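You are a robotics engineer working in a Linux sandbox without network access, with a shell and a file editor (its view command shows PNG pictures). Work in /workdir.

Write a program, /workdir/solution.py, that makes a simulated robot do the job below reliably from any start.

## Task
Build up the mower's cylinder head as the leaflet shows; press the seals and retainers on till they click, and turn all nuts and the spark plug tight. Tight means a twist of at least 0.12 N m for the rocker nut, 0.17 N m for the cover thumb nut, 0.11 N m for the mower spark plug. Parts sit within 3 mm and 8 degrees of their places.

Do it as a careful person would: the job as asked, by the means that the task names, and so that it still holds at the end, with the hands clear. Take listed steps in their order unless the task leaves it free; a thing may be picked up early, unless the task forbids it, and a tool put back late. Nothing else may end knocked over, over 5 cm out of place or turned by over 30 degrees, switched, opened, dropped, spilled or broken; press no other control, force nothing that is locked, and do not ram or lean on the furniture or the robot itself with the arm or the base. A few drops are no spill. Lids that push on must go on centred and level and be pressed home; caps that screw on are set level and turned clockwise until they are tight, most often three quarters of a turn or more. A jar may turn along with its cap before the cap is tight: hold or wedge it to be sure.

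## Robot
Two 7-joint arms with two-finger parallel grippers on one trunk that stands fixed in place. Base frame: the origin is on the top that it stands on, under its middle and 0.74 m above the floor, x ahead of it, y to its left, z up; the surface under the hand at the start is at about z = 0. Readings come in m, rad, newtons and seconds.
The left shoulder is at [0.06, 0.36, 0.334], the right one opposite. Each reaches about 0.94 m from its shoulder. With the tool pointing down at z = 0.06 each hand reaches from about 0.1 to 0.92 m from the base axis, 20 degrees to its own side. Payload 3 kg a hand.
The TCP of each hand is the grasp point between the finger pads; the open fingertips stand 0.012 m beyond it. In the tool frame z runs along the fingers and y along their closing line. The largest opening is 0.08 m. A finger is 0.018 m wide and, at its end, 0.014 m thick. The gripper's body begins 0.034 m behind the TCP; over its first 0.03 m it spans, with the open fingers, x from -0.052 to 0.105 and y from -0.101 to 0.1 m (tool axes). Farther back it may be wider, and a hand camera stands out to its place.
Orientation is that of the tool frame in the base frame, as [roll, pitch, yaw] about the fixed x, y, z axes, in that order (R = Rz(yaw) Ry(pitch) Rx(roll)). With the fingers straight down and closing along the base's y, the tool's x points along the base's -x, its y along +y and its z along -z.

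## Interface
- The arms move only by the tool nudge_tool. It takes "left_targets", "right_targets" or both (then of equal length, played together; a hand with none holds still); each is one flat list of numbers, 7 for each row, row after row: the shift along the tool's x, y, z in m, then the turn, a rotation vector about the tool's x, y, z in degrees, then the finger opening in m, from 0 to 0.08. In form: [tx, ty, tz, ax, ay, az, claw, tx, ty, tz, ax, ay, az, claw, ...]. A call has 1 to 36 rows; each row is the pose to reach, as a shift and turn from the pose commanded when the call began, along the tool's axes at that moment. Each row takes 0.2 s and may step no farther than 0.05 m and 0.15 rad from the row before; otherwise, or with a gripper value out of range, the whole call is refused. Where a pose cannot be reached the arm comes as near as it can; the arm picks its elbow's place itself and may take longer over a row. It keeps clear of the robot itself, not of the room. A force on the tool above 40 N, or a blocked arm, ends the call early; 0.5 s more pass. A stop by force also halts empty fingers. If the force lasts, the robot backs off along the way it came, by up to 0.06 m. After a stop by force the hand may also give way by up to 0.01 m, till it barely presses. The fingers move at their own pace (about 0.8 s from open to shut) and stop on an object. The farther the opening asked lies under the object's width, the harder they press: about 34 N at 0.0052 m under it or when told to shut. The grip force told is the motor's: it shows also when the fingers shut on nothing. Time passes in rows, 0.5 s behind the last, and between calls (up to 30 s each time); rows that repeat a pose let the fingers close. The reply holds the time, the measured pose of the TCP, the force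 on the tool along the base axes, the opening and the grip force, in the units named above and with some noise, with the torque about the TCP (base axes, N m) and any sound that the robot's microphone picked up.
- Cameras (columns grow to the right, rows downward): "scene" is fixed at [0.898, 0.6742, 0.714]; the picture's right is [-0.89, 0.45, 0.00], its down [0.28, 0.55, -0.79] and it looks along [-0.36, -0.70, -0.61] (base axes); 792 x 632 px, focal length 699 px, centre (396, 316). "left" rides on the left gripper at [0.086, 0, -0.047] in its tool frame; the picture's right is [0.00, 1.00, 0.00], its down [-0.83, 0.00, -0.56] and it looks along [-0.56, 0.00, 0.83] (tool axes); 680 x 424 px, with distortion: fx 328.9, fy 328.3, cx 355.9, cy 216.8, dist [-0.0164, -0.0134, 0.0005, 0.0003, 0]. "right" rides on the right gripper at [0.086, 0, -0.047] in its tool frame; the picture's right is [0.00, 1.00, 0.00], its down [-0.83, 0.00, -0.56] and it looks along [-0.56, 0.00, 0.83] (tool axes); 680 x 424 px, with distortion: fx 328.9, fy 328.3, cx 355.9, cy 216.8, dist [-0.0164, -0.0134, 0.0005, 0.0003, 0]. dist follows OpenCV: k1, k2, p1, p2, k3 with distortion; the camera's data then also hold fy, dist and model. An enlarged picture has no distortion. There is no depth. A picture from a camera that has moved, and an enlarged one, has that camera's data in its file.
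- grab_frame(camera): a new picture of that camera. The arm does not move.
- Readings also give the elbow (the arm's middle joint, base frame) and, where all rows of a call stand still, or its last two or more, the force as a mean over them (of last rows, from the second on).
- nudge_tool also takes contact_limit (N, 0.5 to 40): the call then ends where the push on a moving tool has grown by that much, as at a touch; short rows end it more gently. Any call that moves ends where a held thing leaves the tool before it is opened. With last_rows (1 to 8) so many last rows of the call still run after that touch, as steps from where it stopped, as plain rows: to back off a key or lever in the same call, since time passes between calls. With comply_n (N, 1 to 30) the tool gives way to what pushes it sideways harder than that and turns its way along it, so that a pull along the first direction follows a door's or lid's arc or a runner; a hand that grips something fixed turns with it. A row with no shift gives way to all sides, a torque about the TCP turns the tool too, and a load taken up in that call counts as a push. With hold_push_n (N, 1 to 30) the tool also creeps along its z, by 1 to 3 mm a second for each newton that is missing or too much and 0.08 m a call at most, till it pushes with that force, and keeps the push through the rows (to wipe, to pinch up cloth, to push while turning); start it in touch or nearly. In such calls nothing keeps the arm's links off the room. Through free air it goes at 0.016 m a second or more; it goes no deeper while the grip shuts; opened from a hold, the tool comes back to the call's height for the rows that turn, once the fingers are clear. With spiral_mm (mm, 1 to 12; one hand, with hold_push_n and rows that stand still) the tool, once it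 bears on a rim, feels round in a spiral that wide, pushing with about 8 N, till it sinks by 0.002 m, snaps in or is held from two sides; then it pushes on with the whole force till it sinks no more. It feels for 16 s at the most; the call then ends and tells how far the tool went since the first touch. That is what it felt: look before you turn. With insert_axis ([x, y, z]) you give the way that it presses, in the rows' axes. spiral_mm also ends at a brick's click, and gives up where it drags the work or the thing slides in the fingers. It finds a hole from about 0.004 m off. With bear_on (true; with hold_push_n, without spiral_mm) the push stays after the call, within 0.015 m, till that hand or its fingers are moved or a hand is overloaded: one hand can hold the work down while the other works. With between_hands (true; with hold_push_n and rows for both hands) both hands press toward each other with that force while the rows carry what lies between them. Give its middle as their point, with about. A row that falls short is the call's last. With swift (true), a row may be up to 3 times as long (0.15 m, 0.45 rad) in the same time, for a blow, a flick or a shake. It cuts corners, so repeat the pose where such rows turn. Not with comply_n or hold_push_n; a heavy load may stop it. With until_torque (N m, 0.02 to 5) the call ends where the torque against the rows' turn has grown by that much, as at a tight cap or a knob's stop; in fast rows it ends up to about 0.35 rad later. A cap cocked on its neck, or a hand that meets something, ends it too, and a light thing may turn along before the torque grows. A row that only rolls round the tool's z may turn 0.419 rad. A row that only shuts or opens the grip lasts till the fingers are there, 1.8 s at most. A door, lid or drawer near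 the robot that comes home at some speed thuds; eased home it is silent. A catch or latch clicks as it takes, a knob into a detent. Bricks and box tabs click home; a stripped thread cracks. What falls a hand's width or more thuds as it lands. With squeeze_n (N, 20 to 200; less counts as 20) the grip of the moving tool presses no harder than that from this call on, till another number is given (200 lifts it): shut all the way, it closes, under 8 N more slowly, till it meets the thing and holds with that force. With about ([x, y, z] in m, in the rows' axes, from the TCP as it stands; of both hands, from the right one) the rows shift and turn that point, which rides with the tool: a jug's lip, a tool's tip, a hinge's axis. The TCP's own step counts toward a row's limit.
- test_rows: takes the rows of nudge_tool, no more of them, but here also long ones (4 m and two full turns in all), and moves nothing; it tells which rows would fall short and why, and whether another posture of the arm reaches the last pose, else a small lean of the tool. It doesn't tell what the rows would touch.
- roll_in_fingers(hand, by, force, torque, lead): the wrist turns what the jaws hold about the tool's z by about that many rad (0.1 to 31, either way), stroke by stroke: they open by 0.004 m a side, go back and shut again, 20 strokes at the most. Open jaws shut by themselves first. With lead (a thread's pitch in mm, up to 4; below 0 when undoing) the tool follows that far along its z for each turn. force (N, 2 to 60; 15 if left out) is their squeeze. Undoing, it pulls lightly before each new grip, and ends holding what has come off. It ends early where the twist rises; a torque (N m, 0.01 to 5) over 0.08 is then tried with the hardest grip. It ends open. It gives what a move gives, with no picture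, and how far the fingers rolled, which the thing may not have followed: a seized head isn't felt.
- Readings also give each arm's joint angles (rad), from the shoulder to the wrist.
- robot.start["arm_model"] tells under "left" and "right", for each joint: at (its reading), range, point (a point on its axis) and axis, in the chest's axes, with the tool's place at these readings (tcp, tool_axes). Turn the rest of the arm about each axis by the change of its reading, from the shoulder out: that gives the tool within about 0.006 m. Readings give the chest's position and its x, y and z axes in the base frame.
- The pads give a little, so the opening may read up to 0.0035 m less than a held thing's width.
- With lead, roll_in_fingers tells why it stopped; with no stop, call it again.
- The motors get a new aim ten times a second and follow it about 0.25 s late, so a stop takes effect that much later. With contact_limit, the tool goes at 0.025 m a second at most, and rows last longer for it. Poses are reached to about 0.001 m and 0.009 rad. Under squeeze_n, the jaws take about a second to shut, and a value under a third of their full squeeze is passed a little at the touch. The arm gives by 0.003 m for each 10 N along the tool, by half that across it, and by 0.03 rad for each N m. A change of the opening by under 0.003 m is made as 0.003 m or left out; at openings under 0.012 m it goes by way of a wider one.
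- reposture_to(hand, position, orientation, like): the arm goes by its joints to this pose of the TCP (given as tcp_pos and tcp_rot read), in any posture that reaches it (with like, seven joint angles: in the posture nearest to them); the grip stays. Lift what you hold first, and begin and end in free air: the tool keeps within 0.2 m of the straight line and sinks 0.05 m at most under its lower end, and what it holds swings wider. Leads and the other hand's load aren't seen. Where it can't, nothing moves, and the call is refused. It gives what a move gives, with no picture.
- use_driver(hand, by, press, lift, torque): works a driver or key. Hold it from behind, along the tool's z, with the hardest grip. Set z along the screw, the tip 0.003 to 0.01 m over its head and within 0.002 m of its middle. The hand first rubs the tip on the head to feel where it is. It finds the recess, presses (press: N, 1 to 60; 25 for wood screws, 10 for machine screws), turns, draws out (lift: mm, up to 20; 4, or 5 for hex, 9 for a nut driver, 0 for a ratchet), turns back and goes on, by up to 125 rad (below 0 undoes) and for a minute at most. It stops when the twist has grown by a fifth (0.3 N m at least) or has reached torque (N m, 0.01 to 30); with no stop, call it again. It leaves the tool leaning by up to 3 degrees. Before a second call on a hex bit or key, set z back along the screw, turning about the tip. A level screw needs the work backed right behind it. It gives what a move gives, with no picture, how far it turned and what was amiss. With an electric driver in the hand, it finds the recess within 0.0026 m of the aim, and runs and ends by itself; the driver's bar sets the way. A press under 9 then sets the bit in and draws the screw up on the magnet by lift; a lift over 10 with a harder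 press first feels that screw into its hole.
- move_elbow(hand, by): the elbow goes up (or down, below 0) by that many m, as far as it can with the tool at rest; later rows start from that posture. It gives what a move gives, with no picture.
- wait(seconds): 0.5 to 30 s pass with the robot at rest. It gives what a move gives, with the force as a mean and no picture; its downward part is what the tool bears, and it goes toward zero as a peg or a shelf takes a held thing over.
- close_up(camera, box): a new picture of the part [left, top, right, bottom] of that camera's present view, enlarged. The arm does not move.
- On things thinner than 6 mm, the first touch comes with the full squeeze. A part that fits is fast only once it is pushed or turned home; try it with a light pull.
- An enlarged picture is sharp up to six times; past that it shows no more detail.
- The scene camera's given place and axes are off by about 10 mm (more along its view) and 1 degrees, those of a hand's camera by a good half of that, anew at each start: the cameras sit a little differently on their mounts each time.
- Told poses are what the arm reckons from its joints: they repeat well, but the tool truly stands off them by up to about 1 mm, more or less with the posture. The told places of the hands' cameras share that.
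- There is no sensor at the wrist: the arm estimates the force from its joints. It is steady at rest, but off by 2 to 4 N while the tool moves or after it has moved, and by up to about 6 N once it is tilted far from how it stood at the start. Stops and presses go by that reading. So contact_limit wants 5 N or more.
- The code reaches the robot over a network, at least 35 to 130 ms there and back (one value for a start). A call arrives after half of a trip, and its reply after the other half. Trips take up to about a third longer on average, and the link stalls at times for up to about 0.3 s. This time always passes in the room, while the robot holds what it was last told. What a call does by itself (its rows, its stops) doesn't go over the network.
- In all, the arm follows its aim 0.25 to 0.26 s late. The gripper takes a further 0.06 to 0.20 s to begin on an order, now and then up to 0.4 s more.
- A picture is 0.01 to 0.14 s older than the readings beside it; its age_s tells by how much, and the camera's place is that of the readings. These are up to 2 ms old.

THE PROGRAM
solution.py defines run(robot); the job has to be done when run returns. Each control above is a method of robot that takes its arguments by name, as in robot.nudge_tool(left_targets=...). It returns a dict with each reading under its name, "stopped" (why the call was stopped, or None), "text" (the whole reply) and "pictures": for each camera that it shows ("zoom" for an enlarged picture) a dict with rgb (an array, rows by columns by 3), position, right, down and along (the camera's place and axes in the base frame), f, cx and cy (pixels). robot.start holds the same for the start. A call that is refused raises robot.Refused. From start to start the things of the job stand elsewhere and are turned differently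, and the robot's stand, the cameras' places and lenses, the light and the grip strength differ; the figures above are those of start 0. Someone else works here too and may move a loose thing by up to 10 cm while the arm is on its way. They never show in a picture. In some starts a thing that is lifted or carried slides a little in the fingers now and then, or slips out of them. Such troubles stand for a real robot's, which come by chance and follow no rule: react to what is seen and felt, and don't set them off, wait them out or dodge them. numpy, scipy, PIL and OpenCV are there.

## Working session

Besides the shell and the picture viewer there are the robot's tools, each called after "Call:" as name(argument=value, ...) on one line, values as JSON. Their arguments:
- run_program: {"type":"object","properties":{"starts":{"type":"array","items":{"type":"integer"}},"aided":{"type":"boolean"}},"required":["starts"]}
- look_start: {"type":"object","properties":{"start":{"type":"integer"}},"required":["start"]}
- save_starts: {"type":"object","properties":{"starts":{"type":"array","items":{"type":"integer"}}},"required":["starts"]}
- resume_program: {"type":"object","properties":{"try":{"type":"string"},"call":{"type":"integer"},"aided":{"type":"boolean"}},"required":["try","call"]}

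Start 0 reads:
clock: 0.0
left_tcp_pos: [0.6169, 0.0995, 0.3592]
left_tcp_rot: [-3.142, 0.0, -3.142]
left_ft_force: [0.0, 0.0, 0.0]
left_moment: [0.0, 0.0, 0.0]
left_gripper_width: 0.0801
left_grasp_force: 0.0
left_joint angles: [0.37, 0.185, 0.073, 1.761, -0.014, 1.197, 0.447]
left_elbow: [0.1871, 0.3038, 0.6298]
right_tcp_pos: [0.5674, -0.3844, 0.3669]
right_tcp_rot: [-3.14, 0.001, -3.14]
right_ft_force: [0.0, 0.0, 0.0]
right_moment: [0.0, 0.0, 0.0]
right_gripper_width: 0.0801
right_grasp_force: 0.0
right_joint angles: [-0.063, -0.145, 0.014, 2.145, 0.0, 1.14, -0.051]
right_elbow: [0.096, -0.361, 0.6591]
chest position: [0.0, 0.0001, 0.3341]
chest axes: [[1.0, 0.0, 0.0], [0.0, 1.0, 0.0], [0.0, 0.0, 1.0]]
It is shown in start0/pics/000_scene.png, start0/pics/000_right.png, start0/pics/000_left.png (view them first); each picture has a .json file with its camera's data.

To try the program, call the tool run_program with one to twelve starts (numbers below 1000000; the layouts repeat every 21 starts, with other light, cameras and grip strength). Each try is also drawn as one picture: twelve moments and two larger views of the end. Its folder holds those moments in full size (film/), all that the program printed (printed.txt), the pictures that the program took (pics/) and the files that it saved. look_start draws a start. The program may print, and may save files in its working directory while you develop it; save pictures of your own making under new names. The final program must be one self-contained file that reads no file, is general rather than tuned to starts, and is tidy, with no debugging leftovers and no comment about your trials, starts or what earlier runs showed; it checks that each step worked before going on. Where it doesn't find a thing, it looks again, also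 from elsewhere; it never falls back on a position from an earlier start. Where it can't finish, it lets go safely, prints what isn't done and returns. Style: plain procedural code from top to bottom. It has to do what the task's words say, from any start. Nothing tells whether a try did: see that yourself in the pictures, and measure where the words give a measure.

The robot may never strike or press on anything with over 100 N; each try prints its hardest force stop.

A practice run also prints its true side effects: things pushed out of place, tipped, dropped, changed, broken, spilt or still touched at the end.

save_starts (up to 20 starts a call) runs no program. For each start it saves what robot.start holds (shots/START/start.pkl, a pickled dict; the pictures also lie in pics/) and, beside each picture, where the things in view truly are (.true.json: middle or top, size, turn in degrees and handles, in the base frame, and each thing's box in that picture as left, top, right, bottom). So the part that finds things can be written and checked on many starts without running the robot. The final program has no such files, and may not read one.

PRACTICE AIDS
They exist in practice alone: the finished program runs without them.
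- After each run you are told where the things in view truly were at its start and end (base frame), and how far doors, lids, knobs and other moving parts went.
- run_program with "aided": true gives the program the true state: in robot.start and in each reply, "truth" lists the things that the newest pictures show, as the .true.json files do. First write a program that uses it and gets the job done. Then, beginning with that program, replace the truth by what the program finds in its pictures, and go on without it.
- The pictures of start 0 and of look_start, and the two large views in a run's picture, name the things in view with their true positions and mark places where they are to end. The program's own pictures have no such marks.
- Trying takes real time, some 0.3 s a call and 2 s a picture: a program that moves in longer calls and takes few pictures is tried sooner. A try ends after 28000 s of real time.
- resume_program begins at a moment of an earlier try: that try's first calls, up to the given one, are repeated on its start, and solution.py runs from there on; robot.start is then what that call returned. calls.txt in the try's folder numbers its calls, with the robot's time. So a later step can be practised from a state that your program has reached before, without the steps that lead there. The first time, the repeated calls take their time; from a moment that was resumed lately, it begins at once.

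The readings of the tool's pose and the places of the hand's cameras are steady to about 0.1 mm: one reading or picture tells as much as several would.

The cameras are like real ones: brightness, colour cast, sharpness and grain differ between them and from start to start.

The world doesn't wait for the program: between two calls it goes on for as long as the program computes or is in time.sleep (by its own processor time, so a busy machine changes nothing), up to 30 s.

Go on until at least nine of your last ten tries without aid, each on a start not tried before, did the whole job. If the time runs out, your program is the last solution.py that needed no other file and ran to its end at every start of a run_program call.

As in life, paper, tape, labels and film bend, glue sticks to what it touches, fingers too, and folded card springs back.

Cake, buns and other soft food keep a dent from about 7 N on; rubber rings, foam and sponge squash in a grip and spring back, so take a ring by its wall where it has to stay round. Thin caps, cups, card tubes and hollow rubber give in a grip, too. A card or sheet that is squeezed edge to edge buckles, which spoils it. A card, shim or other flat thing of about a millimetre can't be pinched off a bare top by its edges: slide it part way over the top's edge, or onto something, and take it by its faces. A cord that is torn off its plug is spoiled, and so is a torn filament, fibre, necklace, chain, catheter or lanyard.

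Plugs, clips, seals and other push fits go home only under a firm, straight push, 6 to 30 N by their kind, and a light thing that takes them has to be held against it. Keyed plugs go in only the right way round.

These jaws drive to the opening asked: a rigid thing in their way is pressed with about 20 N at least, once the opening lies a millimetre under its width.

```bash
cd /workdir; ls -laR . | head -50; cat start0/pics/*.json; nproc; free -g; python3 -V; pip list 2>/dev/null
```

```text
.:
total 16
drwxr-xr-x  4 agent agent 4096 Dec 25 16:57 .
drwxr-xr-x 22 root  root  4096 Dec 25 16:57 ..
drwxr-xr-x  2 agent agent 4096 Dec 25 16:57 pics
drwxr-xr-x  3 agent agent 4096 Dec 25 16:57 start0

./pics:
total 8
drwxr-xr-x 2 agent agent 4096 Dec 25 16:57 .
drwxr-xr-x 4 agent agent 4096 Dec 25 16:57 ..

./start0:
total 12
drwxr-xr-x 3 agent agent 4096 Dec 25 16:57 .
drwxr-xr-x 4 agent agent 4096 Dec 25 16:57 ..
drwxr-xr-x 2 agent agent 4096 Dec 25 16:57 pics

./start0/pics:
total 1428
drwxr-xr-x 2 agent agent   4096 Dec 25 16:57 .
drwxr-xr-x 3 agent agent   4096 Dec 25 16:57 ..
-rw-r--r-- 1 agent agent    275 Jan  1  1970 000_left.json
-rw-r--r-- 1 agent agent 400647 Jan  1  1970 000_left.png
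-rw-r--r-- 1 agent agent    275 Jan  1  1970 000_right.json
-rw-r--r-- 1 agent agent 378351 Jan  1  1970 000_right.png
-rw-r--r-- 1 agent agent    196 Jan  1  1970 000_scene.json
-rw-r--r-- 1 agent agent 658918 Jan  1  1970 000_scene.png
{"position": [0.5311, 0.1001, 0.4074], "right": [-0.0008, 1.0, -0.0003], "down": [0.8258, 0.0008, 0.5639], "along": [0.5639, 0.0002, -0.8258], "f": 328.9, "cx": 355.9, "cy": 216.8, "fy": 328.3, "dist": [-0.0164, -0.0134, 0.0005, 0.0003, 0], "model": "radial", "age_s": 0.046}{"position": [0.4814, -0.3845, 0.415], "right": [-0.0028, 1.0, -0.0015], "down": [0.8246, 0.0032, 0.5656], "along": [0.5656, 0.0003, -0.8246], "f": 328.9, "cx": 355.9, "cy": 216.8, "fy": 328.3, "dist": [-0.0164, -0.0134, 0.0005, 0.0003, 0], "model": "radial", "age_s": 0.028}{"position": [0.898, 0.6742, 0.714], "right": [-0.8912, 0.4535, 0.0], "down": [0.2779, 0.5461, -0.7902], "along": [-0.3584, -0.7043, -0.6128], "f": 699.1, "cx": 396.0, "cy": 316.0, "age_s": 0.089}2
               total        used        free      shared  buff/cache   available
Mem:               3           0           3           0           0           3
Swap:              0           0           0
Python 3.13.15
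```

View /workdir/start0/pics/000_scene.png

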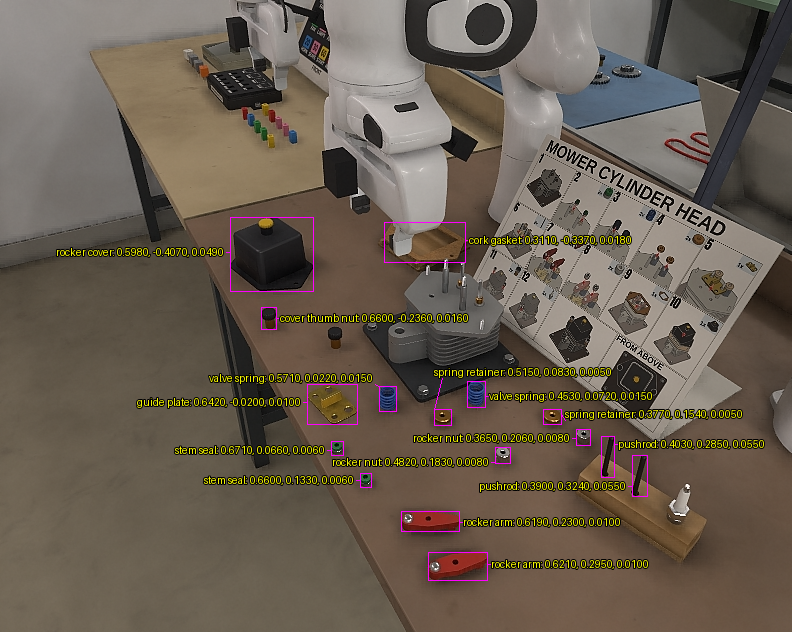

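View /workdir/start0/pics/000_left.png

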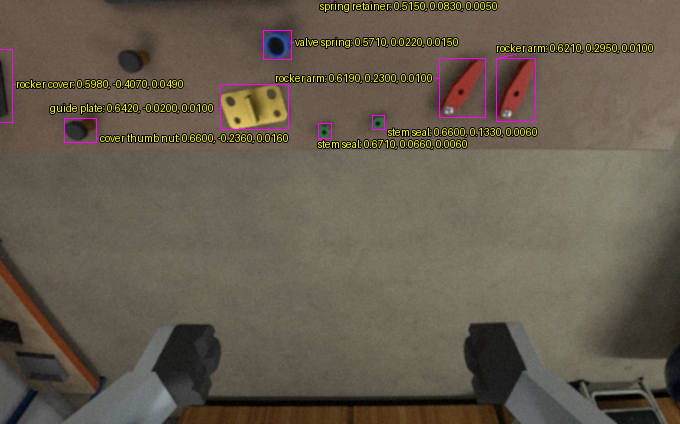

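View /workdir/start0/pics/000_right.png

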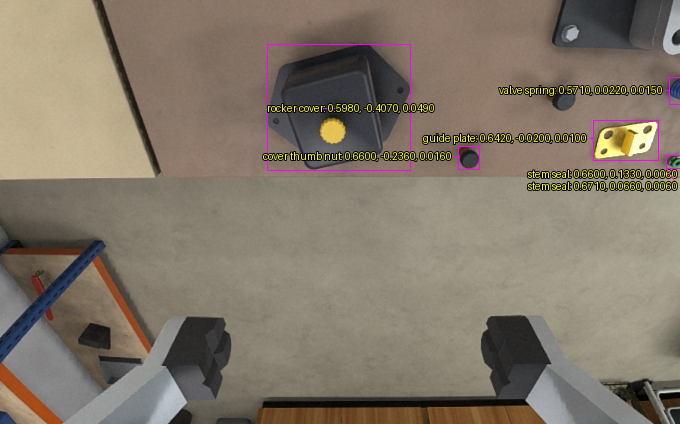

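Call:
save_starts(starts=[0,1,2,3,4,5,6,7,8,9,10,11,12,13,14,15,16,17,18,19])

```text
shots/0: start.pkl, pics/000_scene.true.json, pics/000_right.true.json, pics/000_left.true.json
shots/1: start.pkl, pics/000_scene.true.json, pics/000_right.true.json, pics/000_left.true.json
shots/2: start.pkl, pics/000_scene.true.json, pics/000_right.true.json, pics/000_left.true.json
shots/3: start.pkl, pics/000_scene.true.json, pics/000_right.true.json, pics/000_left.true.json
shots/4: start.pkl, pics/000_scene.true.json, pics/000_right.true.json, pics/000_left.true.json
shots/5: start.pkl, pics/000_scene.true.json, pics/000_right.true.json, pics/000_left.true.json
shots/6: start.pkl, pics/000_scene.true.json, pics/000_right.true.json, pics/000_left.true.json
shots/7: start.pkl, pics/000_scene.true.json, pics/000_right.true.json, pics/000_left.true.json
shots/8: start.pkl, pics/000_scene.true.json, pics/000_right.true.json, pics/000_left.true.json
shots/9: start.pkl, pics/000_scene.true.json, pics/000_right.true.json, pics/000_left.true.json
shots/10: start.pkl, pics/000_scene.true.json, pics/000_right.true.json, pics/000_left.true.json
shots/11: start.pkl, pics/000_scene.true.json, pics/000_right.true.json, pics/000_left.true.json
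shots/12: start.pkl, pics/000_scene.true.json, pics/000_right.true.json, pics/000_left.true.json
shots/13: start.pkl, pics/000_scene.true.json, pics/000_right.true.json, pics/000_left.true.json
shots/14: start.pkl, pics/000_scene.true.json, pics/000_right.true.json, pics/000_left.true.json
shots/15: start.pkl, pics/000_scene.true.json, pics/000_right.true.json, pics/000_left.true.json
shots/16: start.pkl, pics/000_scene.true.json, pics/000_right.true.json, pics/000_left.true.json
shots/17: start.pkl, pics/000_scene.true.json, pics/000_right.true.json, pics/000_left.true.json
shots/18: start.pkl, pics/000_scene.true.json, pics/000_right.true.json, pics/000_left.true.json
shots/19: start.pkl, pics/000_scene.true.json, pics/000_right.true.json, pics/000_left.true.json
```

```bash
cd /workdir; ls -R shots | head -40; cat shots/0/pics/*scene*.true.json; python3 -c "
import cv2, scipy, numpy, PIL; print(cv2.__version__, scipy.__version__, numpy.__version__, PIL.__version__)"; python3 -c "import matplotlib; print(matplotlib.__version__)"; python3 -c "import torch"; python3 -c "import sklearn"; which gcc g++ cc
```

```text
shots:
0
1
10
11
12
13
14
15
16
17
18
19
2
3
4
5
6
7
8
9

shots/0:
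pics
start.pkl

shots/0/pics:
000_left.json
000_left.png
000_left.true.json
000_right.json
000_right.png
000_right.true.json
000_scene.json
000_scene.png
000_scene.true.json

shots/1:
pics
start.pkl
{"time_s": 0.0, "things": [{"name": "valve spring", "centre": [0.571, 0.022, 0.015], "size": [0.025, 0.024, 0.03], "yaw": 83.0, "tilt": 0, "foot_top_z": [0.0, 0.03], "box": [379, 386, 396, 411]}, {"name": "pushrod", "centre": [0.403, 0.285, 0.055], "size": [0.006, 0.006, 0.094], "yaw": 108.0, "tilt": 2, "foot_top_z": [0.008, 0.102], "box": [601, 436, 614, 477]}, {"name": "rocker arm", "centre": [0.619, 0.23, 0.01], "size": [0.022, 0.07, 0.019], "yaw": 62.0, "tilt": 0, "foot_top_z": [0.0, 0.019], "box": [401, 511, 459, 531]}, {"name": "valve spring", "centre": [0.453, 0.072, 0.015], "size": [0.025, 0.024, 0.03], "yaw": 70.0, "tilt": 0, "foot_top_z": [0.0, 0.03], "box": [467, 381, 485, 407]}, {"name": "pushrod", "centre": [0.39, 0.324, 0.055], "size": [0.006, 0.006, 0.094], "yaw": 108.0, "tilt": 2, "foot_top_z": [0.008, 0.102], "box": [632, 455, 647, 496]}, {"name": "rocker arm", "centre": [0.621, 0.295, 0.01], "size": [0.022, 0.07, 0.019], "yaw": 77.0, "tilt": 0, "foot_top_z": [0.0, 0.019], "box": [428, 552, 487, 580]}, {"name": "guide plate", "centre": [0.642, -0.02, 0.01], "size": [0.076, 0.044, 0.019], "yaw": 99.0, "tilt": 0, "foot_top_z": [0.0, 0.019], "box": [307, 384, 357, 424]}, {"name": "cork gasket", "centre": [0.311, -0.337, 0.018], "size": [0.184, 0.12, 0.004], "yaw": 101.0, "tilt": 0, "foot_top_z": [0.016, 0.02], "box": [384, 222, 465, 262]}, {"name": "rocker cover", "centre": [0.598, -0.407, 0.049], "size": [0.184, 0.12, 0.097], "yaw": 104.0, "tilt": 0, "foot_top_z": [0.0, 0.097], "box": [230, 217, 313, 291]}, {"name": "stem seal", "centre": [0.66, 0.133, 0.006],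 "size": [0.015, 0.014, 0.012], "yaw": 95.0, "tilt": 0, "foot_top_z": [0.0, 0.012], "box": [360, 473, 371, 487]}, {"name": "spring retainer", "centre": [0.377, 0.154, 0.005], "size": [0.025, 0.024, 0.01], "yaw": 66.0, "tilt": 0, "foot_top_z": [0.0, 0.011], "box": [543, 409, 561, 424]}, {"name": "rocker nut", "centre": [0.365, 0.206, 0.008], "size": [0.018, 0.017, 0.015], "yaw": 77.0, "tilt": 0, "foot_top_z": [0.0, 0.015], "box": [576, 429, 590, 445]}, {"name": "cover thumb nut", "centre": [0.66, -0.236, 0.016], "size": [0.023, 0.023, 0.032], "yaw": 109.0, "tilt": 0, "foot_top_z": [0.0, 0.032], "box": [261, 307, 276, 329]}, {"name": "stem seal", "centre": [0.671, 0.066, 0.006], "size": [0.015, 0.014, 0.012], "yaw": 78.0, "tilt": 0, "foot_top_z": [0.0, 0.012], "box": [331, 441, 343, 455]}, {"name": "spring retainer", "centre": [0.515, 0.083, 0.005], "size": [0.025, 0.024, 0.01], "yaw": 119.0, "tilt": 0, "foot_top_z": [0.0, 0.011], "box": [434, 409, 451, 425]}, {"name": "rocker nut", "centre": [0.482, 0.183, 0.008], "size": [0.018, 0.017, 0.015], "yaw": 67.0, "tilt": 0, "foot_top_z": [0.0, 0.015], "box": [495, 447, 510, 463]}]}4.12.0 1.16.1 2.3.5 12.3.0Traceback (most recent call last):
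  File "<string>", line 1, in <module>
    import matplotlib; print(matplotlib.__version__)
    ^^^^^^^^^^^^^^^^^
ModuleNotFoundError: No module named 'matplotlib'
Traceback (most recent call last):
  File "<string>", line 1, in <module>
    import torch
ModuleNotFoundError: No module named 'torch'
Traceback (most recent call last):
  File "<string>", line 1, in <module>
    import sklearn
ModuleNotFoundError: No module named 'sklearn'
which: no gcc in (/usr/local/sbin:/usr/local/bin:/usr/sbin:/usr/bin:/sbin:/bin)
which: no g++ in (/usr/local/sbin:/usr/local/bin:/usr/sbin:/usr/bin:/sbin:/bin)
which: no cc in (/usr/local/sbin:/usr/local/bin:/usr/sbin:/usr/bin:/sbin:/bin)
```

```bash
cd /workdir; python3 -c "
import pickle
s=pickle.load(open('shots/0/start.pkl','rb'))
for k,v in s.items():
    if k=='pictures':
        for c,p in v.items(): print(c,{a:(b if a!='rgb' else b.shape) for a,b in p.items()})
    else: print(k,':',v)
"
python3 -c "
import cv2,numpy as np
for g in range(0,20,4):
    ims=[cv2.imread(f'shots/{i}/pics/000_scene.png') for i in range(g,g+4)]
    cv2.imwrite(f'pics/m{g}.png',np.vstack([np.hstack(ims[:2]),np.hstack(ims[2:])]))
"
```

```text
stopped : None
text : clock: 0.0
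left_tcp_pos: [0.6169, 0.0995, 0.3592]
left_tcp_rot: [-3.142, 0.0, -3.142]
left_ft_force: [0.0, 0.0, 0.0]
left_moment: [0.0, 0.0, 0.0]
left_gripper_width: 0.0801
left_grasp_force: 0.0
left_joint angles: [0.37, 0.185, 0.073, 1.761, -0.014, 1.197, 0.447]
left_elbow: [0.1871, 0.3038, 0.6298]
right_tcp_pos: [0.5674, -0.3844, 0.3669]
right_tcp_rot: [-3.14, 0.001, -3.14]
right_ft_force: [0.0, 0.0, 0.0]
right_moment: [0.0, 0.0, 0.0]
right_gripper_width: 0.0801
right_grasp_force: 0.0
right_joint angles: [-0.063, -0.145, 0.014, 2.145, 0.0, 1.14, -0.051]
right_elbow: [0.096, -0.361, 0.6591]
chest position: [0.0, 0.0001, 0.3341]
chest axes: [[1.0, 0.0, 0.0], [0.0, 1.0, 0.0], [0.0, 0.0, 1.0]]
clock : 0.0
left_tcp_pos : [0.6169, 0.0995, 0.3592]
left_tcp_rot : [-3.142, 0.0, -3.142]
left_ft_force : [0.0, 0.0, 0.0]
left_moment : [0.0, 0.0, 0.0]
left_gripper_width : 0.0801
left_grasp_force : 0.0
left_joint angles : [0.37, 0.185, 0.073, 1.761, -0.014, 1.197, 0.447]
left_elbow : [0.1871, 0.3038, 0.6298]
right_tcp_pos : [0.5674, -0.3844, 0.3669]
right_tcp_rot : [-3.14, 0.001, -3.14]
right_ft_force : [0.0, 0.0, 0.0]
right_moment : [0.0, 0.0, 0.0]
right_gripper_width : 0.0801
right_grasp_force : 0.0
right_joint angles : [-0.063, -0.145, 0.014, 2.145, 0.0, 1.14, -0.051]
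right_elbow : [0.096, -0.361, 0.6591]
chest position : [0.0, 0.0001, 0.3341]
chest axes : [[1.0, 0.0, 0.0], [0.0, 1.0, 0.0], [0.0, 0.0, 1.0]]
scene {'position': array([0.898 , 0.6742, 0.714 ]), 'right': array([-0.8912,  0.4535,  0.    ]), 'down': array([ 0.2779,  0.5461, -0.7902]), 'along': array([-0.3584, -0.7043, -0.6128]), 'f': 699.1, 'cx': 396.0, 'cy': 316.0, 'age_s': 0.089, 'rgb': (632, 792, 3)}
right {'position': array([ 0.4814, -0.3845,  0.415 ]), 'right': array([-0.0028,  1.    , -0.0015]), 'down': array([0.8246, 0.0032, 0.5656]), 'along': array([ 5.656e-01,  3.000e-04, -8.246e-01]), 'f': 328.9, 'cx': 355.9, 'cy': 216.8, 'fy': 328.3, 'dist': array([-0.0164, -0.0134,  0.0005,  0.0003,  0.    ]), 'model': 'radial', 'age_s': 0.028, 'rgb': (424, 680, 3)}
left {'position': array([0.5311, 0.1001, 0.4074]), 'right': array([-8.e-04,  1.e+00, -3.e-04]), 'down': array([8.258e-01, 8.000e-04, 5.639e-01]), 'along': array([ 5.639e-01,  2.000e-04, -8.258e-01]), 'f': 328.9, 'cx': 355.9, 'cy': 216.8, 'fy': 328.3, 'dist': array([-0.0164, -0.0134,  0.0005,  0.0003,  0.    ]), 'model': 'radial', 'age_s': 0.046, 'rgb': (424, 680, 3)}
arm_model : {'left': {'at': [0.37036, 0.18466, 0.07261, 1.76034, -0.01414, 1.19677, 0.44663], 'range': [[-2.86234, 2.86234], [-1.72788, 1.72788], [-2.86234, 2.86234], [0.10472, 3.03687], [-2.86234, 2.86234], [-0.57596, 3.12414], [-3.64774, 2.07694]], 'point': [[0.06, 0.36, 0.0], [0.06, 0.36, 0.0], [0.1141, 0.339, 0.3107], [0.1873, 0.3042, 0.2956], [0.5374, 0.1377, 0.2322], [0.5374, 0.1377, 0.2322], [0.6168, 0.0997, 0.1252]], 'axis': [[0.0, 0.0, -1.0], [0.3619, 0.9322, 0.0], [-0.1712, 0.0664, -0.983], [0.4274, 0.904, -0.0133], [-0.8396, 0.4023, 0.365], [0.4321, 0.9018, -0.0001], [-0.0003, 0.0002, 1.0]], 'slides': [False, False, False, False, False, False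, False], 'tcp': [0.6168, 0.0996, 0.0252], 'tool_axes': [[-1.0, 0.0003, -0.0003], [0.0003, 1.0, -0.0002], [0.0003, -0.0002, -1.0]]}, 'right': {'at': [-0.06196, -0.14504, 0.01344, 2.14571, 0.0007, 1.13883, -0.05044], 'range': [[-2.86234, 2.86234], [-1.72788, 1.72788], [-2.86234, 2.86234], [0.10472, 3.03687], [-2.86234, 2.86234], [-0.57596, 3.12414], [-3.64774, 2.07694]], 'point': [[0.06, -0.36, 0.0], [0.06, -0.36, 0.0], [0.0144, -0.3572, 0.3127], [0.0959, -0.3611, 0.3246], [0.4789, -0.3799, 0.2396], [0.4789, -0.3799, 0.2396], [0.567, -0.3844, 0.1328]], 'axis': [[0.0, 0.0, 1.0], [0.0619, 0.9981, 0.0], [-0.1443, 0.009, 0.9895], [0.0486, 0.9988, -0.002], [0.9079, -0.045, -0.4167], [0.0489, 0.9988, -0.0013], [0.002, -0.0014, -1.0]], 'slides': [False, False, False, False, False, False, False], 'tcp': [0.5672, -0.3845, 0.0328], 'tool_axes': [[-1.0, -0.0016, -0.002], [-0.0016, 1.0, -0.0014], [0.002, -0.0014, -1.0]]}}
```

View /workdir/pics/m0.png

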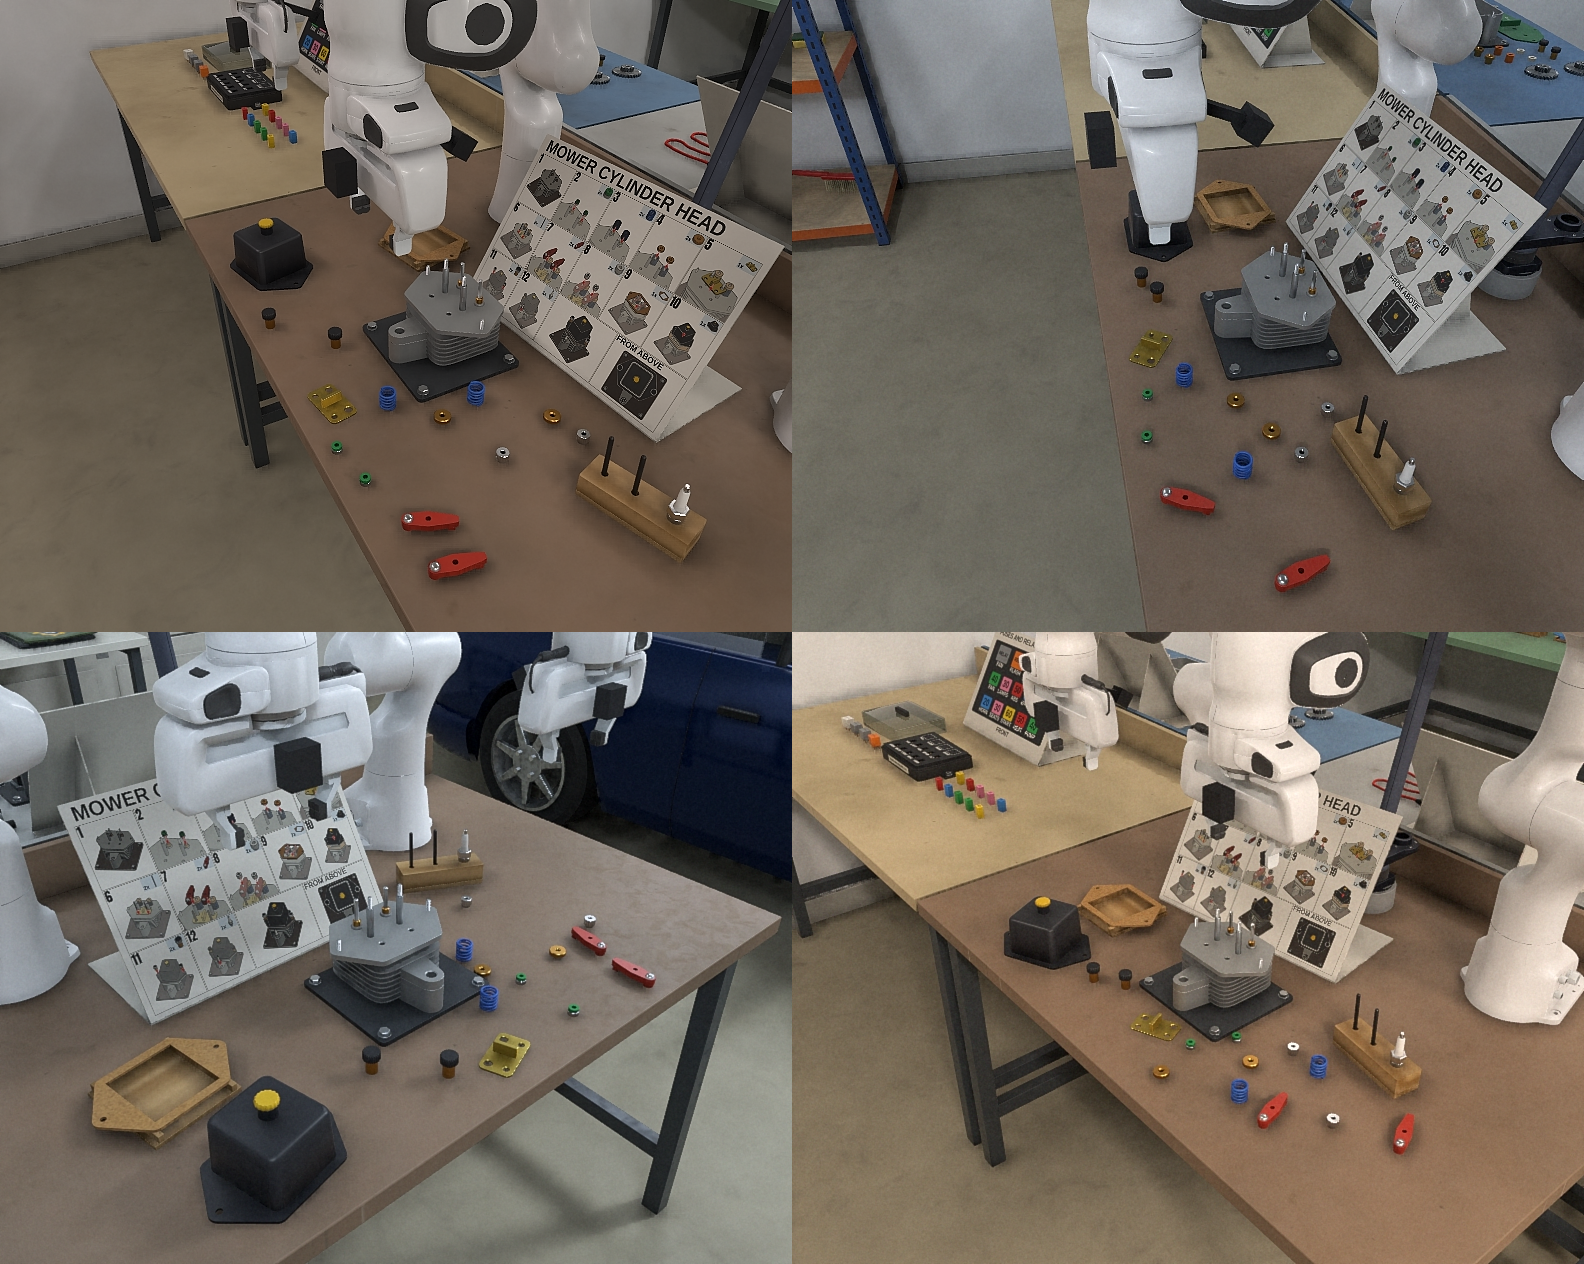

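View /workdir/pics/m4.png

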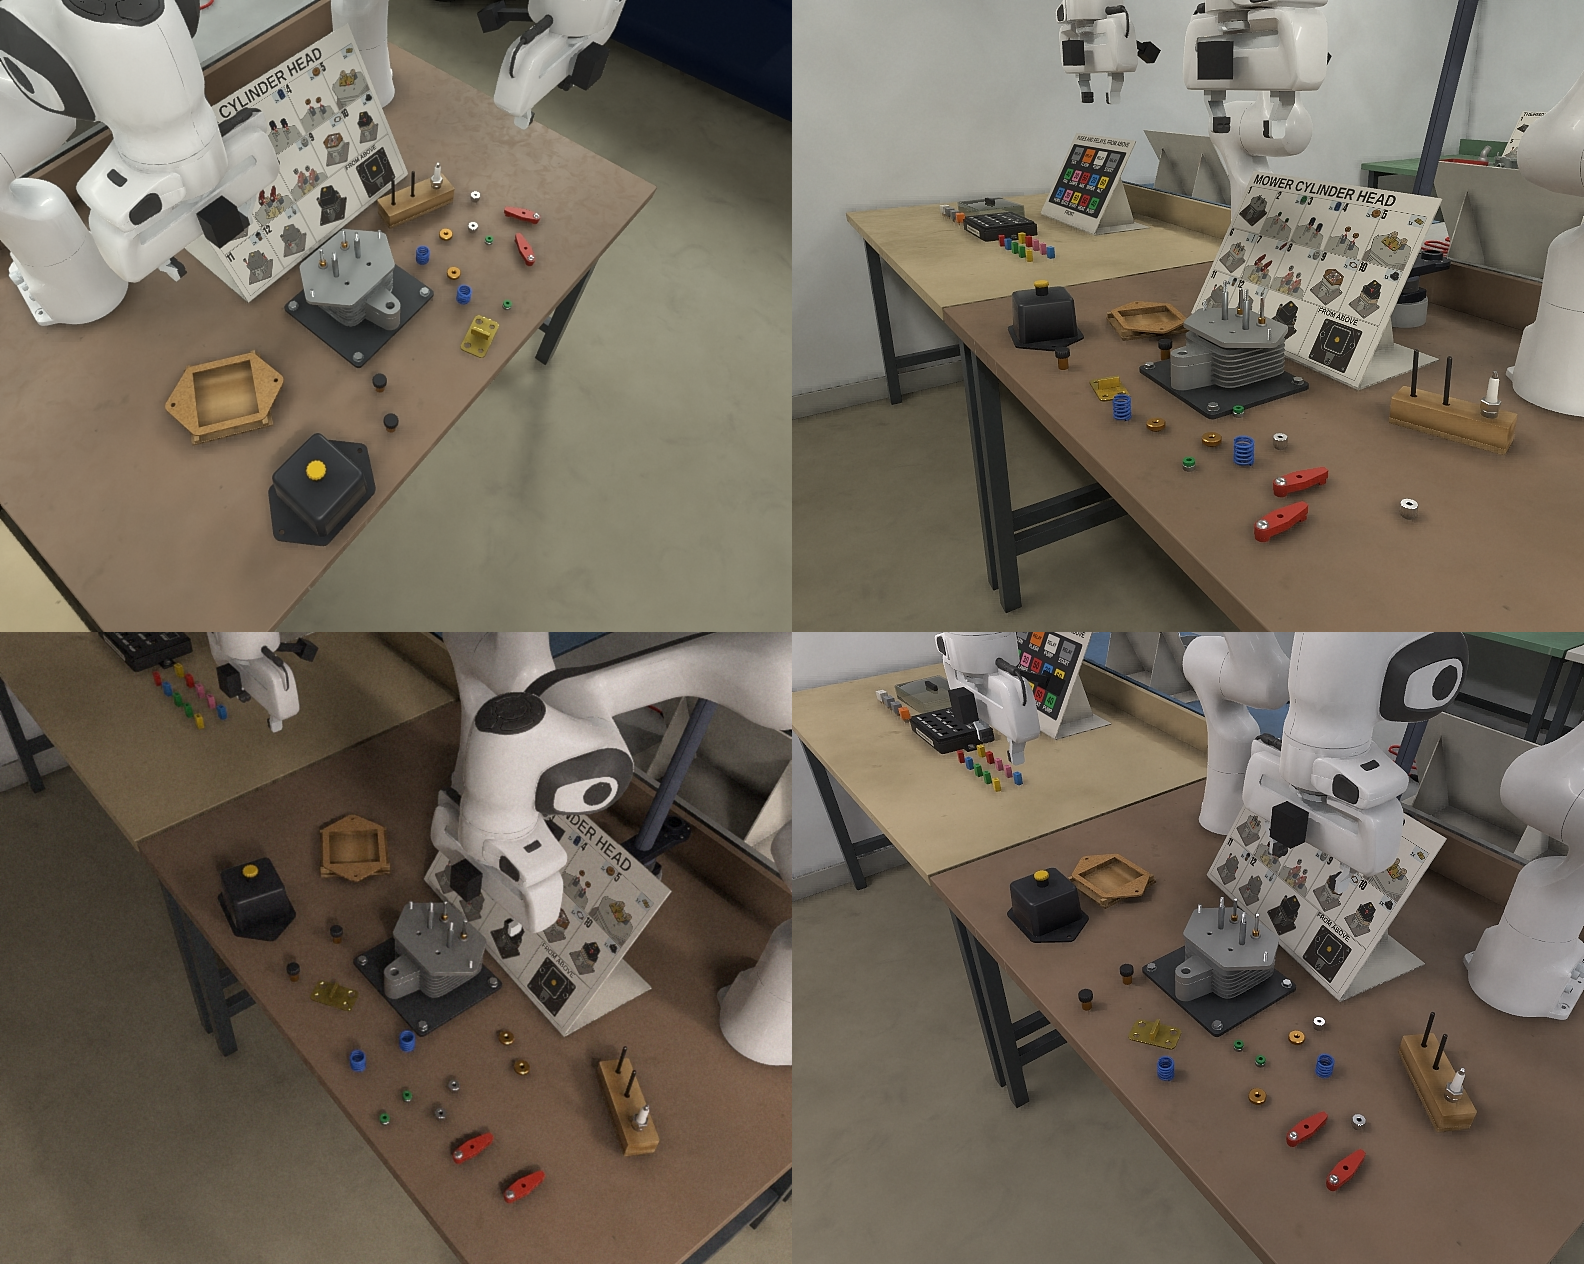

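View /workdir/pics/m8.png

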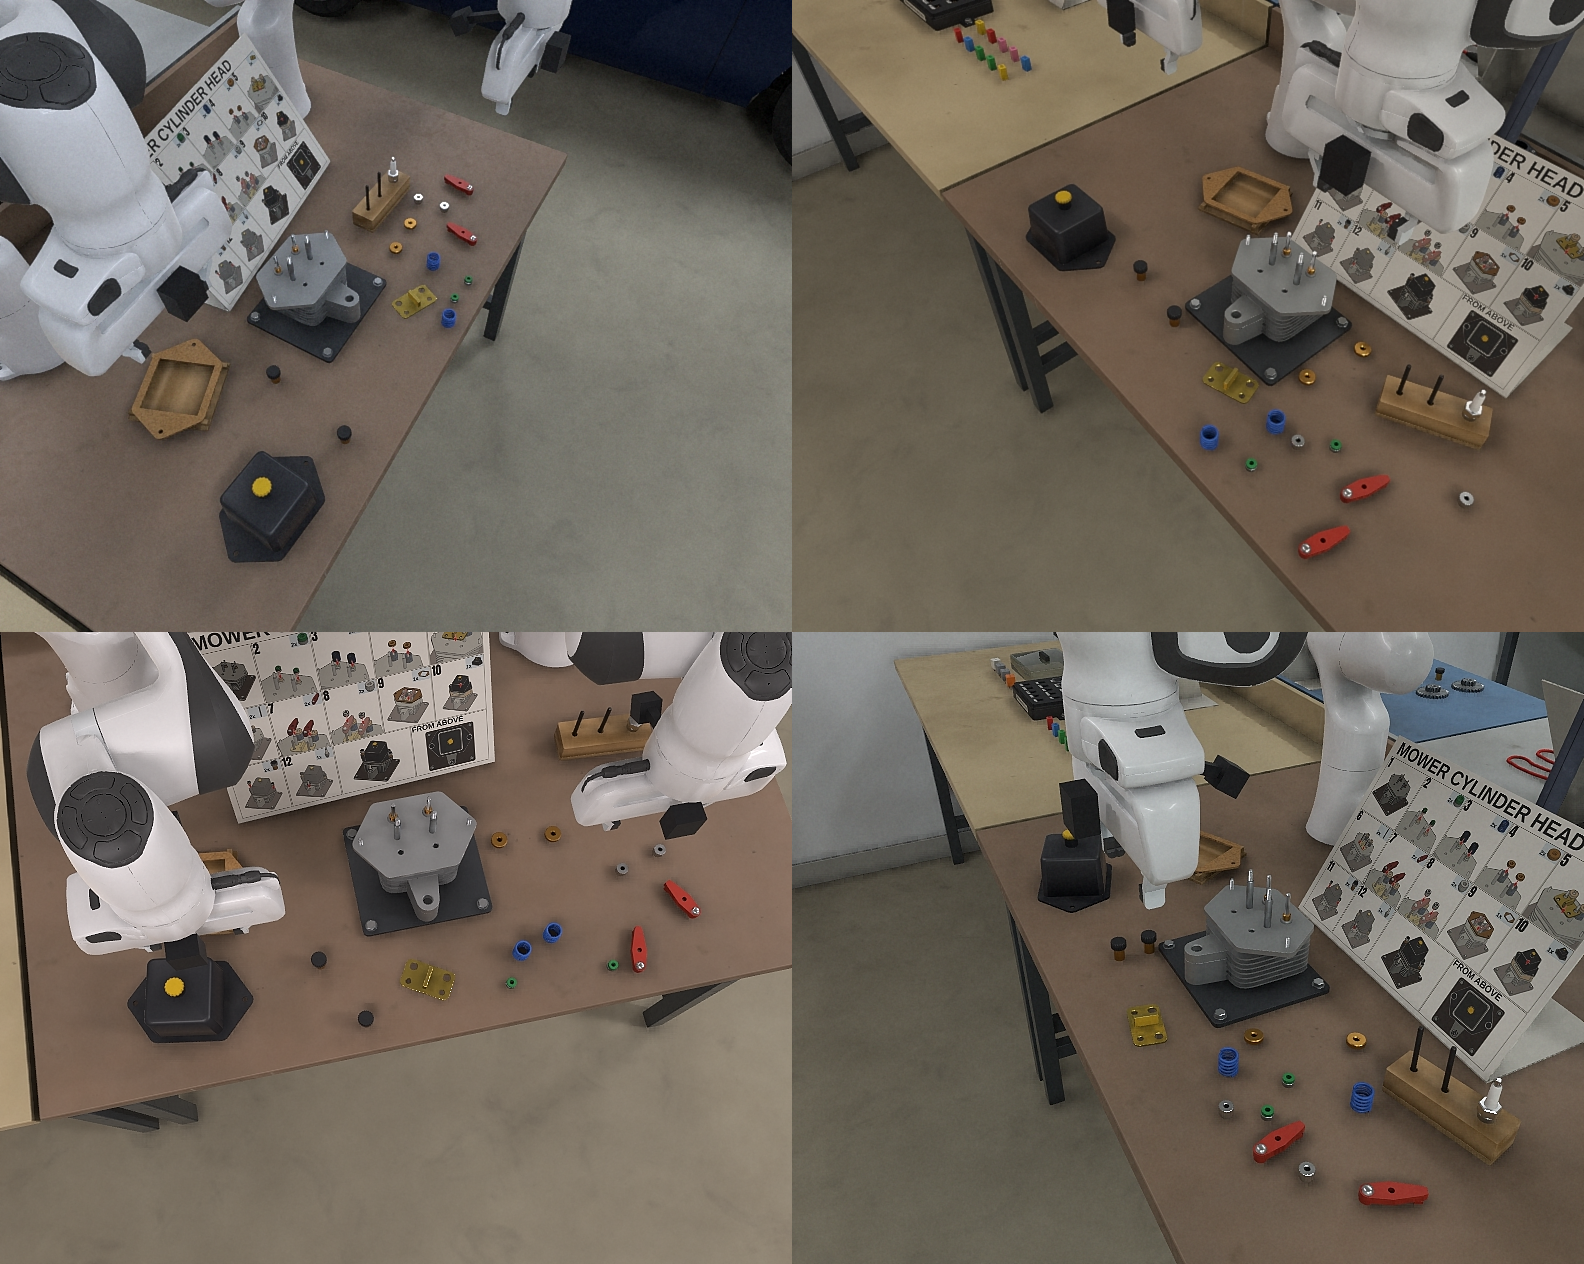

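```bash
cd /workdir; python3 -c "
import json,collections,pickle,numpy as np
D=collections.defaultdict(list)
for i in range(20):
    T={}
    for c in ['scene','left','right']:
        for t in json.load(open(f'shots/{i}/pics/000_{c}.true.json'))['things']:
            T[(t['name'],tuple(t['centre']))]=t
    s=pickle.load(open(f'shots/{i}/start.pkl','rb'))
    print(i,len(T),s['left_tcp_pos'],s['right_tcp_pos'],s['pictures']['scene']['position'],s['chest position'],s['arm_model']['left']['point'][0], s['pictures']['left']['f'],s['pictures']['left']['rgb'].shape)
    for t in T.values(): D[t['name']].append(t)
for n,v in D.items():
    c=np.array([t['centre'] for t in v]); y=np.array([t['yaw'] for t in v]);sz=np.array([t['size'] for t in v])
    print(n,len(v),c.min(0),c.max(0),y.min(),y.max(),sz.min(0),sz.max(0),set(k for t in v for k in t))
"
```

```text
0 16 [0.6169, 0.0995, 0.3592] [0.5674, -0.3844, 0.3669] [0.898  0.6742 0.714 ] [0.0, 0.0001, 0.3341] [0.06, 0.36, 0.0] 328.9 (424, 680, 3)
1 16 [0.6516, 0.2554, 0.3935] [0.6351, -0.2902, 0.3889] [0.717  0.7871 0.7236] [0.0, 0.0001, 0.3341] [0.06, 0.36, 0.0] 328.9 (424, 680, 3)
2 16 [0.5186, 0.277, 0.3207] [0.548, -0.1968, 0.3632] [ 1.1251 -0.5516  0.6697] [-0.0, 0.0001, 0.334] [0.06, 0.36, 0.0] 328.9 (424, 680, 3)
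3 16 [0.577, 0.232, 0.4028] [0.5593, -0.1694, 0.393] [1.2349 0.9066 0.8681] [-0.0001, -0.0, 0.3342] [0.06, 0.36, 0.0] 328.9 (424, 680, 3)
4 16 [0.6015, 0.1247, 0.4085] [0.442, -0.2837, 0.3763] [ 0.8768 -0.4845  0.917 ] [-0.0001, 0.0, 0.334] [0.06, 0.36, 0.0] 328.9 (424, 680, 3)
5 16 [0.5307, 0.2073, 0.3847] [0.4899, -0.2295, 0.4083] [1.0053 0.8112 0.4298] [-0.0002, -0.0001, 0.334] [0.06, 0.36, 0.0] 328.9 (424, 680, 3)
6 16 [0.4988, 0.1243, 0.3836] [0.5236, -0.3964, 0.391] [1.0451 0.6626 1.1788] [0.0001, -0.0001, 0.3341] [0.06, 0.36, 0.0] 328.9 (424, 680, 3)
7 16 [0.4861, 0.2341, 0.3509] [0.6403, -0.2216, 0.3797] [1.0029 0.6575 0.7638] [-0.0, -0.0001, 0.334] [0.06, 0.36, 0.0] 328.9 (424, 680, 3)
8 16 [0.6616, 0.1766, 0.3882] [0.5048, -0.3635, 0.4035] [ 0.8826 -0.5554  0.928 ] [-0.0, -0.0001, 0.334] [0.06, 0.36, 0.0] 328.9 (424, 680, 3)
9 16 [0.5294, 0.1128, 0.4002] [0.4392, -0.3475, 0.3257] [0.966  0.3869 0.8388] [-0.0002, 0.0001, 0.3342] [0.06, 0.36, 0.0] 328.9 (424, 680, 3)
10 16 [0.5539, 0.2748, 0.3382] [0.5907, -0.244, 0.3369] [ 0.8805 -0.0854  1.1437] [-0.0, 0.0001, 0.334] [0.06, 0.36, 0.0] 328.9 (424, 680, 3)
11 16 [0.6659, 0.1422, 0.3342] [0.5379, -0.3161, 0.3716] [0.8449 0.6913 0.659 ] [0.0, -0.0001, 0.3341] [0.06, 0.36, 0.0] 328.9 (424, 680, 3)
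12 16 [0.6782, 0.146, 0.3922] [0.5689, -0.3228, 0.3384] [0.8569 0.6677 0.6835] [-0.0002, 0.0, 0.334] [0.06, 0.36, 0.0] 328.9 (424, 680, 3)
13 16 [0.5917, 0.1555, 0.3474] [0.5581, -0.3315, 0.3862] [1.0274 0.5464 0.7069] [0.0001, 0.0002, 0.3339] [0.06, 0.36, 0.0] 328.9 (424, 680, 3)
14 16 [0.5575, 0.2296, 0.3398] [0.5358, -0.1756, 0.32] [ 1.2065 -0.6015  1.105 ] [0.0001, 0.0, 0.3339] [0.06, 0.36, 0.0] 328.9 (424, 680, 3)
15 16 [0.4321, 0.3078, 0.3379] [0.6422, -0.1401, 0.3662] [1.3321 0.7154 1.0204] [0.0001, -0.0, 0.334] [0.06, 0.36, 0.0] 328.9 (424, 680, 3)
16 16 [0.5438, 0.1182, 0.3231] [0.4755, -0.2497, 0.3663] [1.0192 0.8017 1.0485] [0.0001, 0.0001, 0.334] [0.06, 0.36, 0.0] 328.9 (424, 680, 3)
17 16 [0.595, 0.201, 0.3633] [0.49, -0.2967, 0.4023] [ 0.773  -0.1415  1.1014] [0.0001, -0.0001, 0.334] [0.06, 0.36, 0.0] 328.9 (424, 680, 3)
18 16 [0.4928, 0.1815, 0.3216] [0.5859, -0.2653, 0.3966] [ 0.7276 -0.0266  1.1147] [0.0, -0.0001, 0.3342] [0.06, 0.36, 0.0] 328.9 (424, 680, 3)
19 16 [0.5409, 0.156, 0.3731] [0.5142, -0.396, 0.3735] [ 1.0253 -0.7383  1.1641] [0.0001, 0.0, 0.334] [0.06, 0.36, 0.0] 328.9 (424, 680, 3)
valve spring 40 [0.434 0.015 0.015] [0.666 0.316 0.015] 55.0 124.0 [0.025 0.024 0.03 ] [0.025 0.024 0.03 ] {'size', 'centre', 'box', 'yaw', 'name', 'tilt', 'foot_top_z'}
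pushrod 39 [0.232 0.126 0.055] [0.422 0.426 0.055] 57.0 118.0 [0.006 0.006 0.094] [0.006 0.006 0.094] {'size', 'centre', 'yaw', 'name', 'tilt', 'foot_top_z'}
rocker arm 40 [0.457 0.21  0.01 ] [0.642 0.542 0.01 ] 56.0 133.0 [0.022 0.07  0.019] [0.022 0.07  0.019] {'size', 'centre', 'box', 'yaw', 'name', 'tilt', 'foot_top_z'}
guide plate 20 [ 0.562 -0.117  0.01 ] [0.651 0.228 0.01 ] 56.0 124.0 [0.076 0.044 0.019] [0.076 0.044 0.019] {'size', 'centre', 'box', 'yaw', 'name', 'tilt', 'foot_top_z'}
cork gasket 20 [ 0.28  -0.382  0.018] [ 0.423 -0.17   0.018] 57.0 116.0 [0.184 0.12  0.004] [0.184 0.12  0.004] {'size', 'centre', 'box', 'yaw', 'name', 'tilt', 'foot_top_z'}
rocker cover 20 [ 0.56  -0.419  0.049] [ 0.623 -0.212  0.049] 68.0 115.0 [0.184 0.12  0.097] [0.184 0.12  0.097] {'size', 'centre', 'box', 'yaw', 'name', 'tilt', 'foot_top_z'}
stem seal 40 [0.489 0.027 0.006] [0.671 0.422 0.006] 53.0 127.0 [0.015 0.014 0.012] [0.015 0.014 0.012] {'size', 'centre', 'box', 'yaw', 'name', 'tilt', 'foot_top_z'}
spring retainer 40 [0.376 0.063 0.005] [0.638 0.372 0.005] 51.0 126.0 [0.025 0.024 0.01 ] [0.025 0.024 0.01 ] {'size', 'centre', 'box', 'yaw', 'name', 'tilt', 'foot_top_z'}
rocker nut 40 [0.335 0.131 0.008] [0.592 0.532 0.008] 51.0 128.0 [0.018 0.017 0.015] [0.018 0.017 0.015] {'size', 'centre', 'box', 'yaw', 'name', 'tilt', 'foot_top_z'}
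cover thumb nut 21 [ 0.5   -0.263  0.016] [0.66  0.104 0.016] 50.0 116.0 [0.023 0.023 0.032] [0.023 0.023 0.032] {'size', 'centre', 'box', 'yaw', 'name', 'tilt', 'foot_top_z'}
```

```bash
cd /workdir; cat > solution.py <<'EOF'
import os, sys
def run(robot):
    print(os.getcwd(), os.listdir('.'), sys.path, sys.version)
    print([a for a in dir(robot) if not a.startswith('_')])
    print(robot.start.get('truth'))
    for box in [(530,130,660,235),(600,160,730,265),(660,200,790,305),(480,200,610,305),(560,240,690,345),(620,270,750,375),(470,250,600,355),(570,320,700,425),
                (355,245,525,400),(400,245,510,335),(570,425,720,565),(295,370,405,460),(390,495,500,590),(420,370,600,470),(375,205,480,280),(220,205,350,355)]:
        r = robot.close_up(camera='scene', box=list(box))
        p = r['pictures']['zoom']
        print(box, {k:(v if k!='rgb' else v.shape) for k,v in p.items()})
    print(r['text'])
    print(r.keys())
EOF
```

```text
(no output)
```

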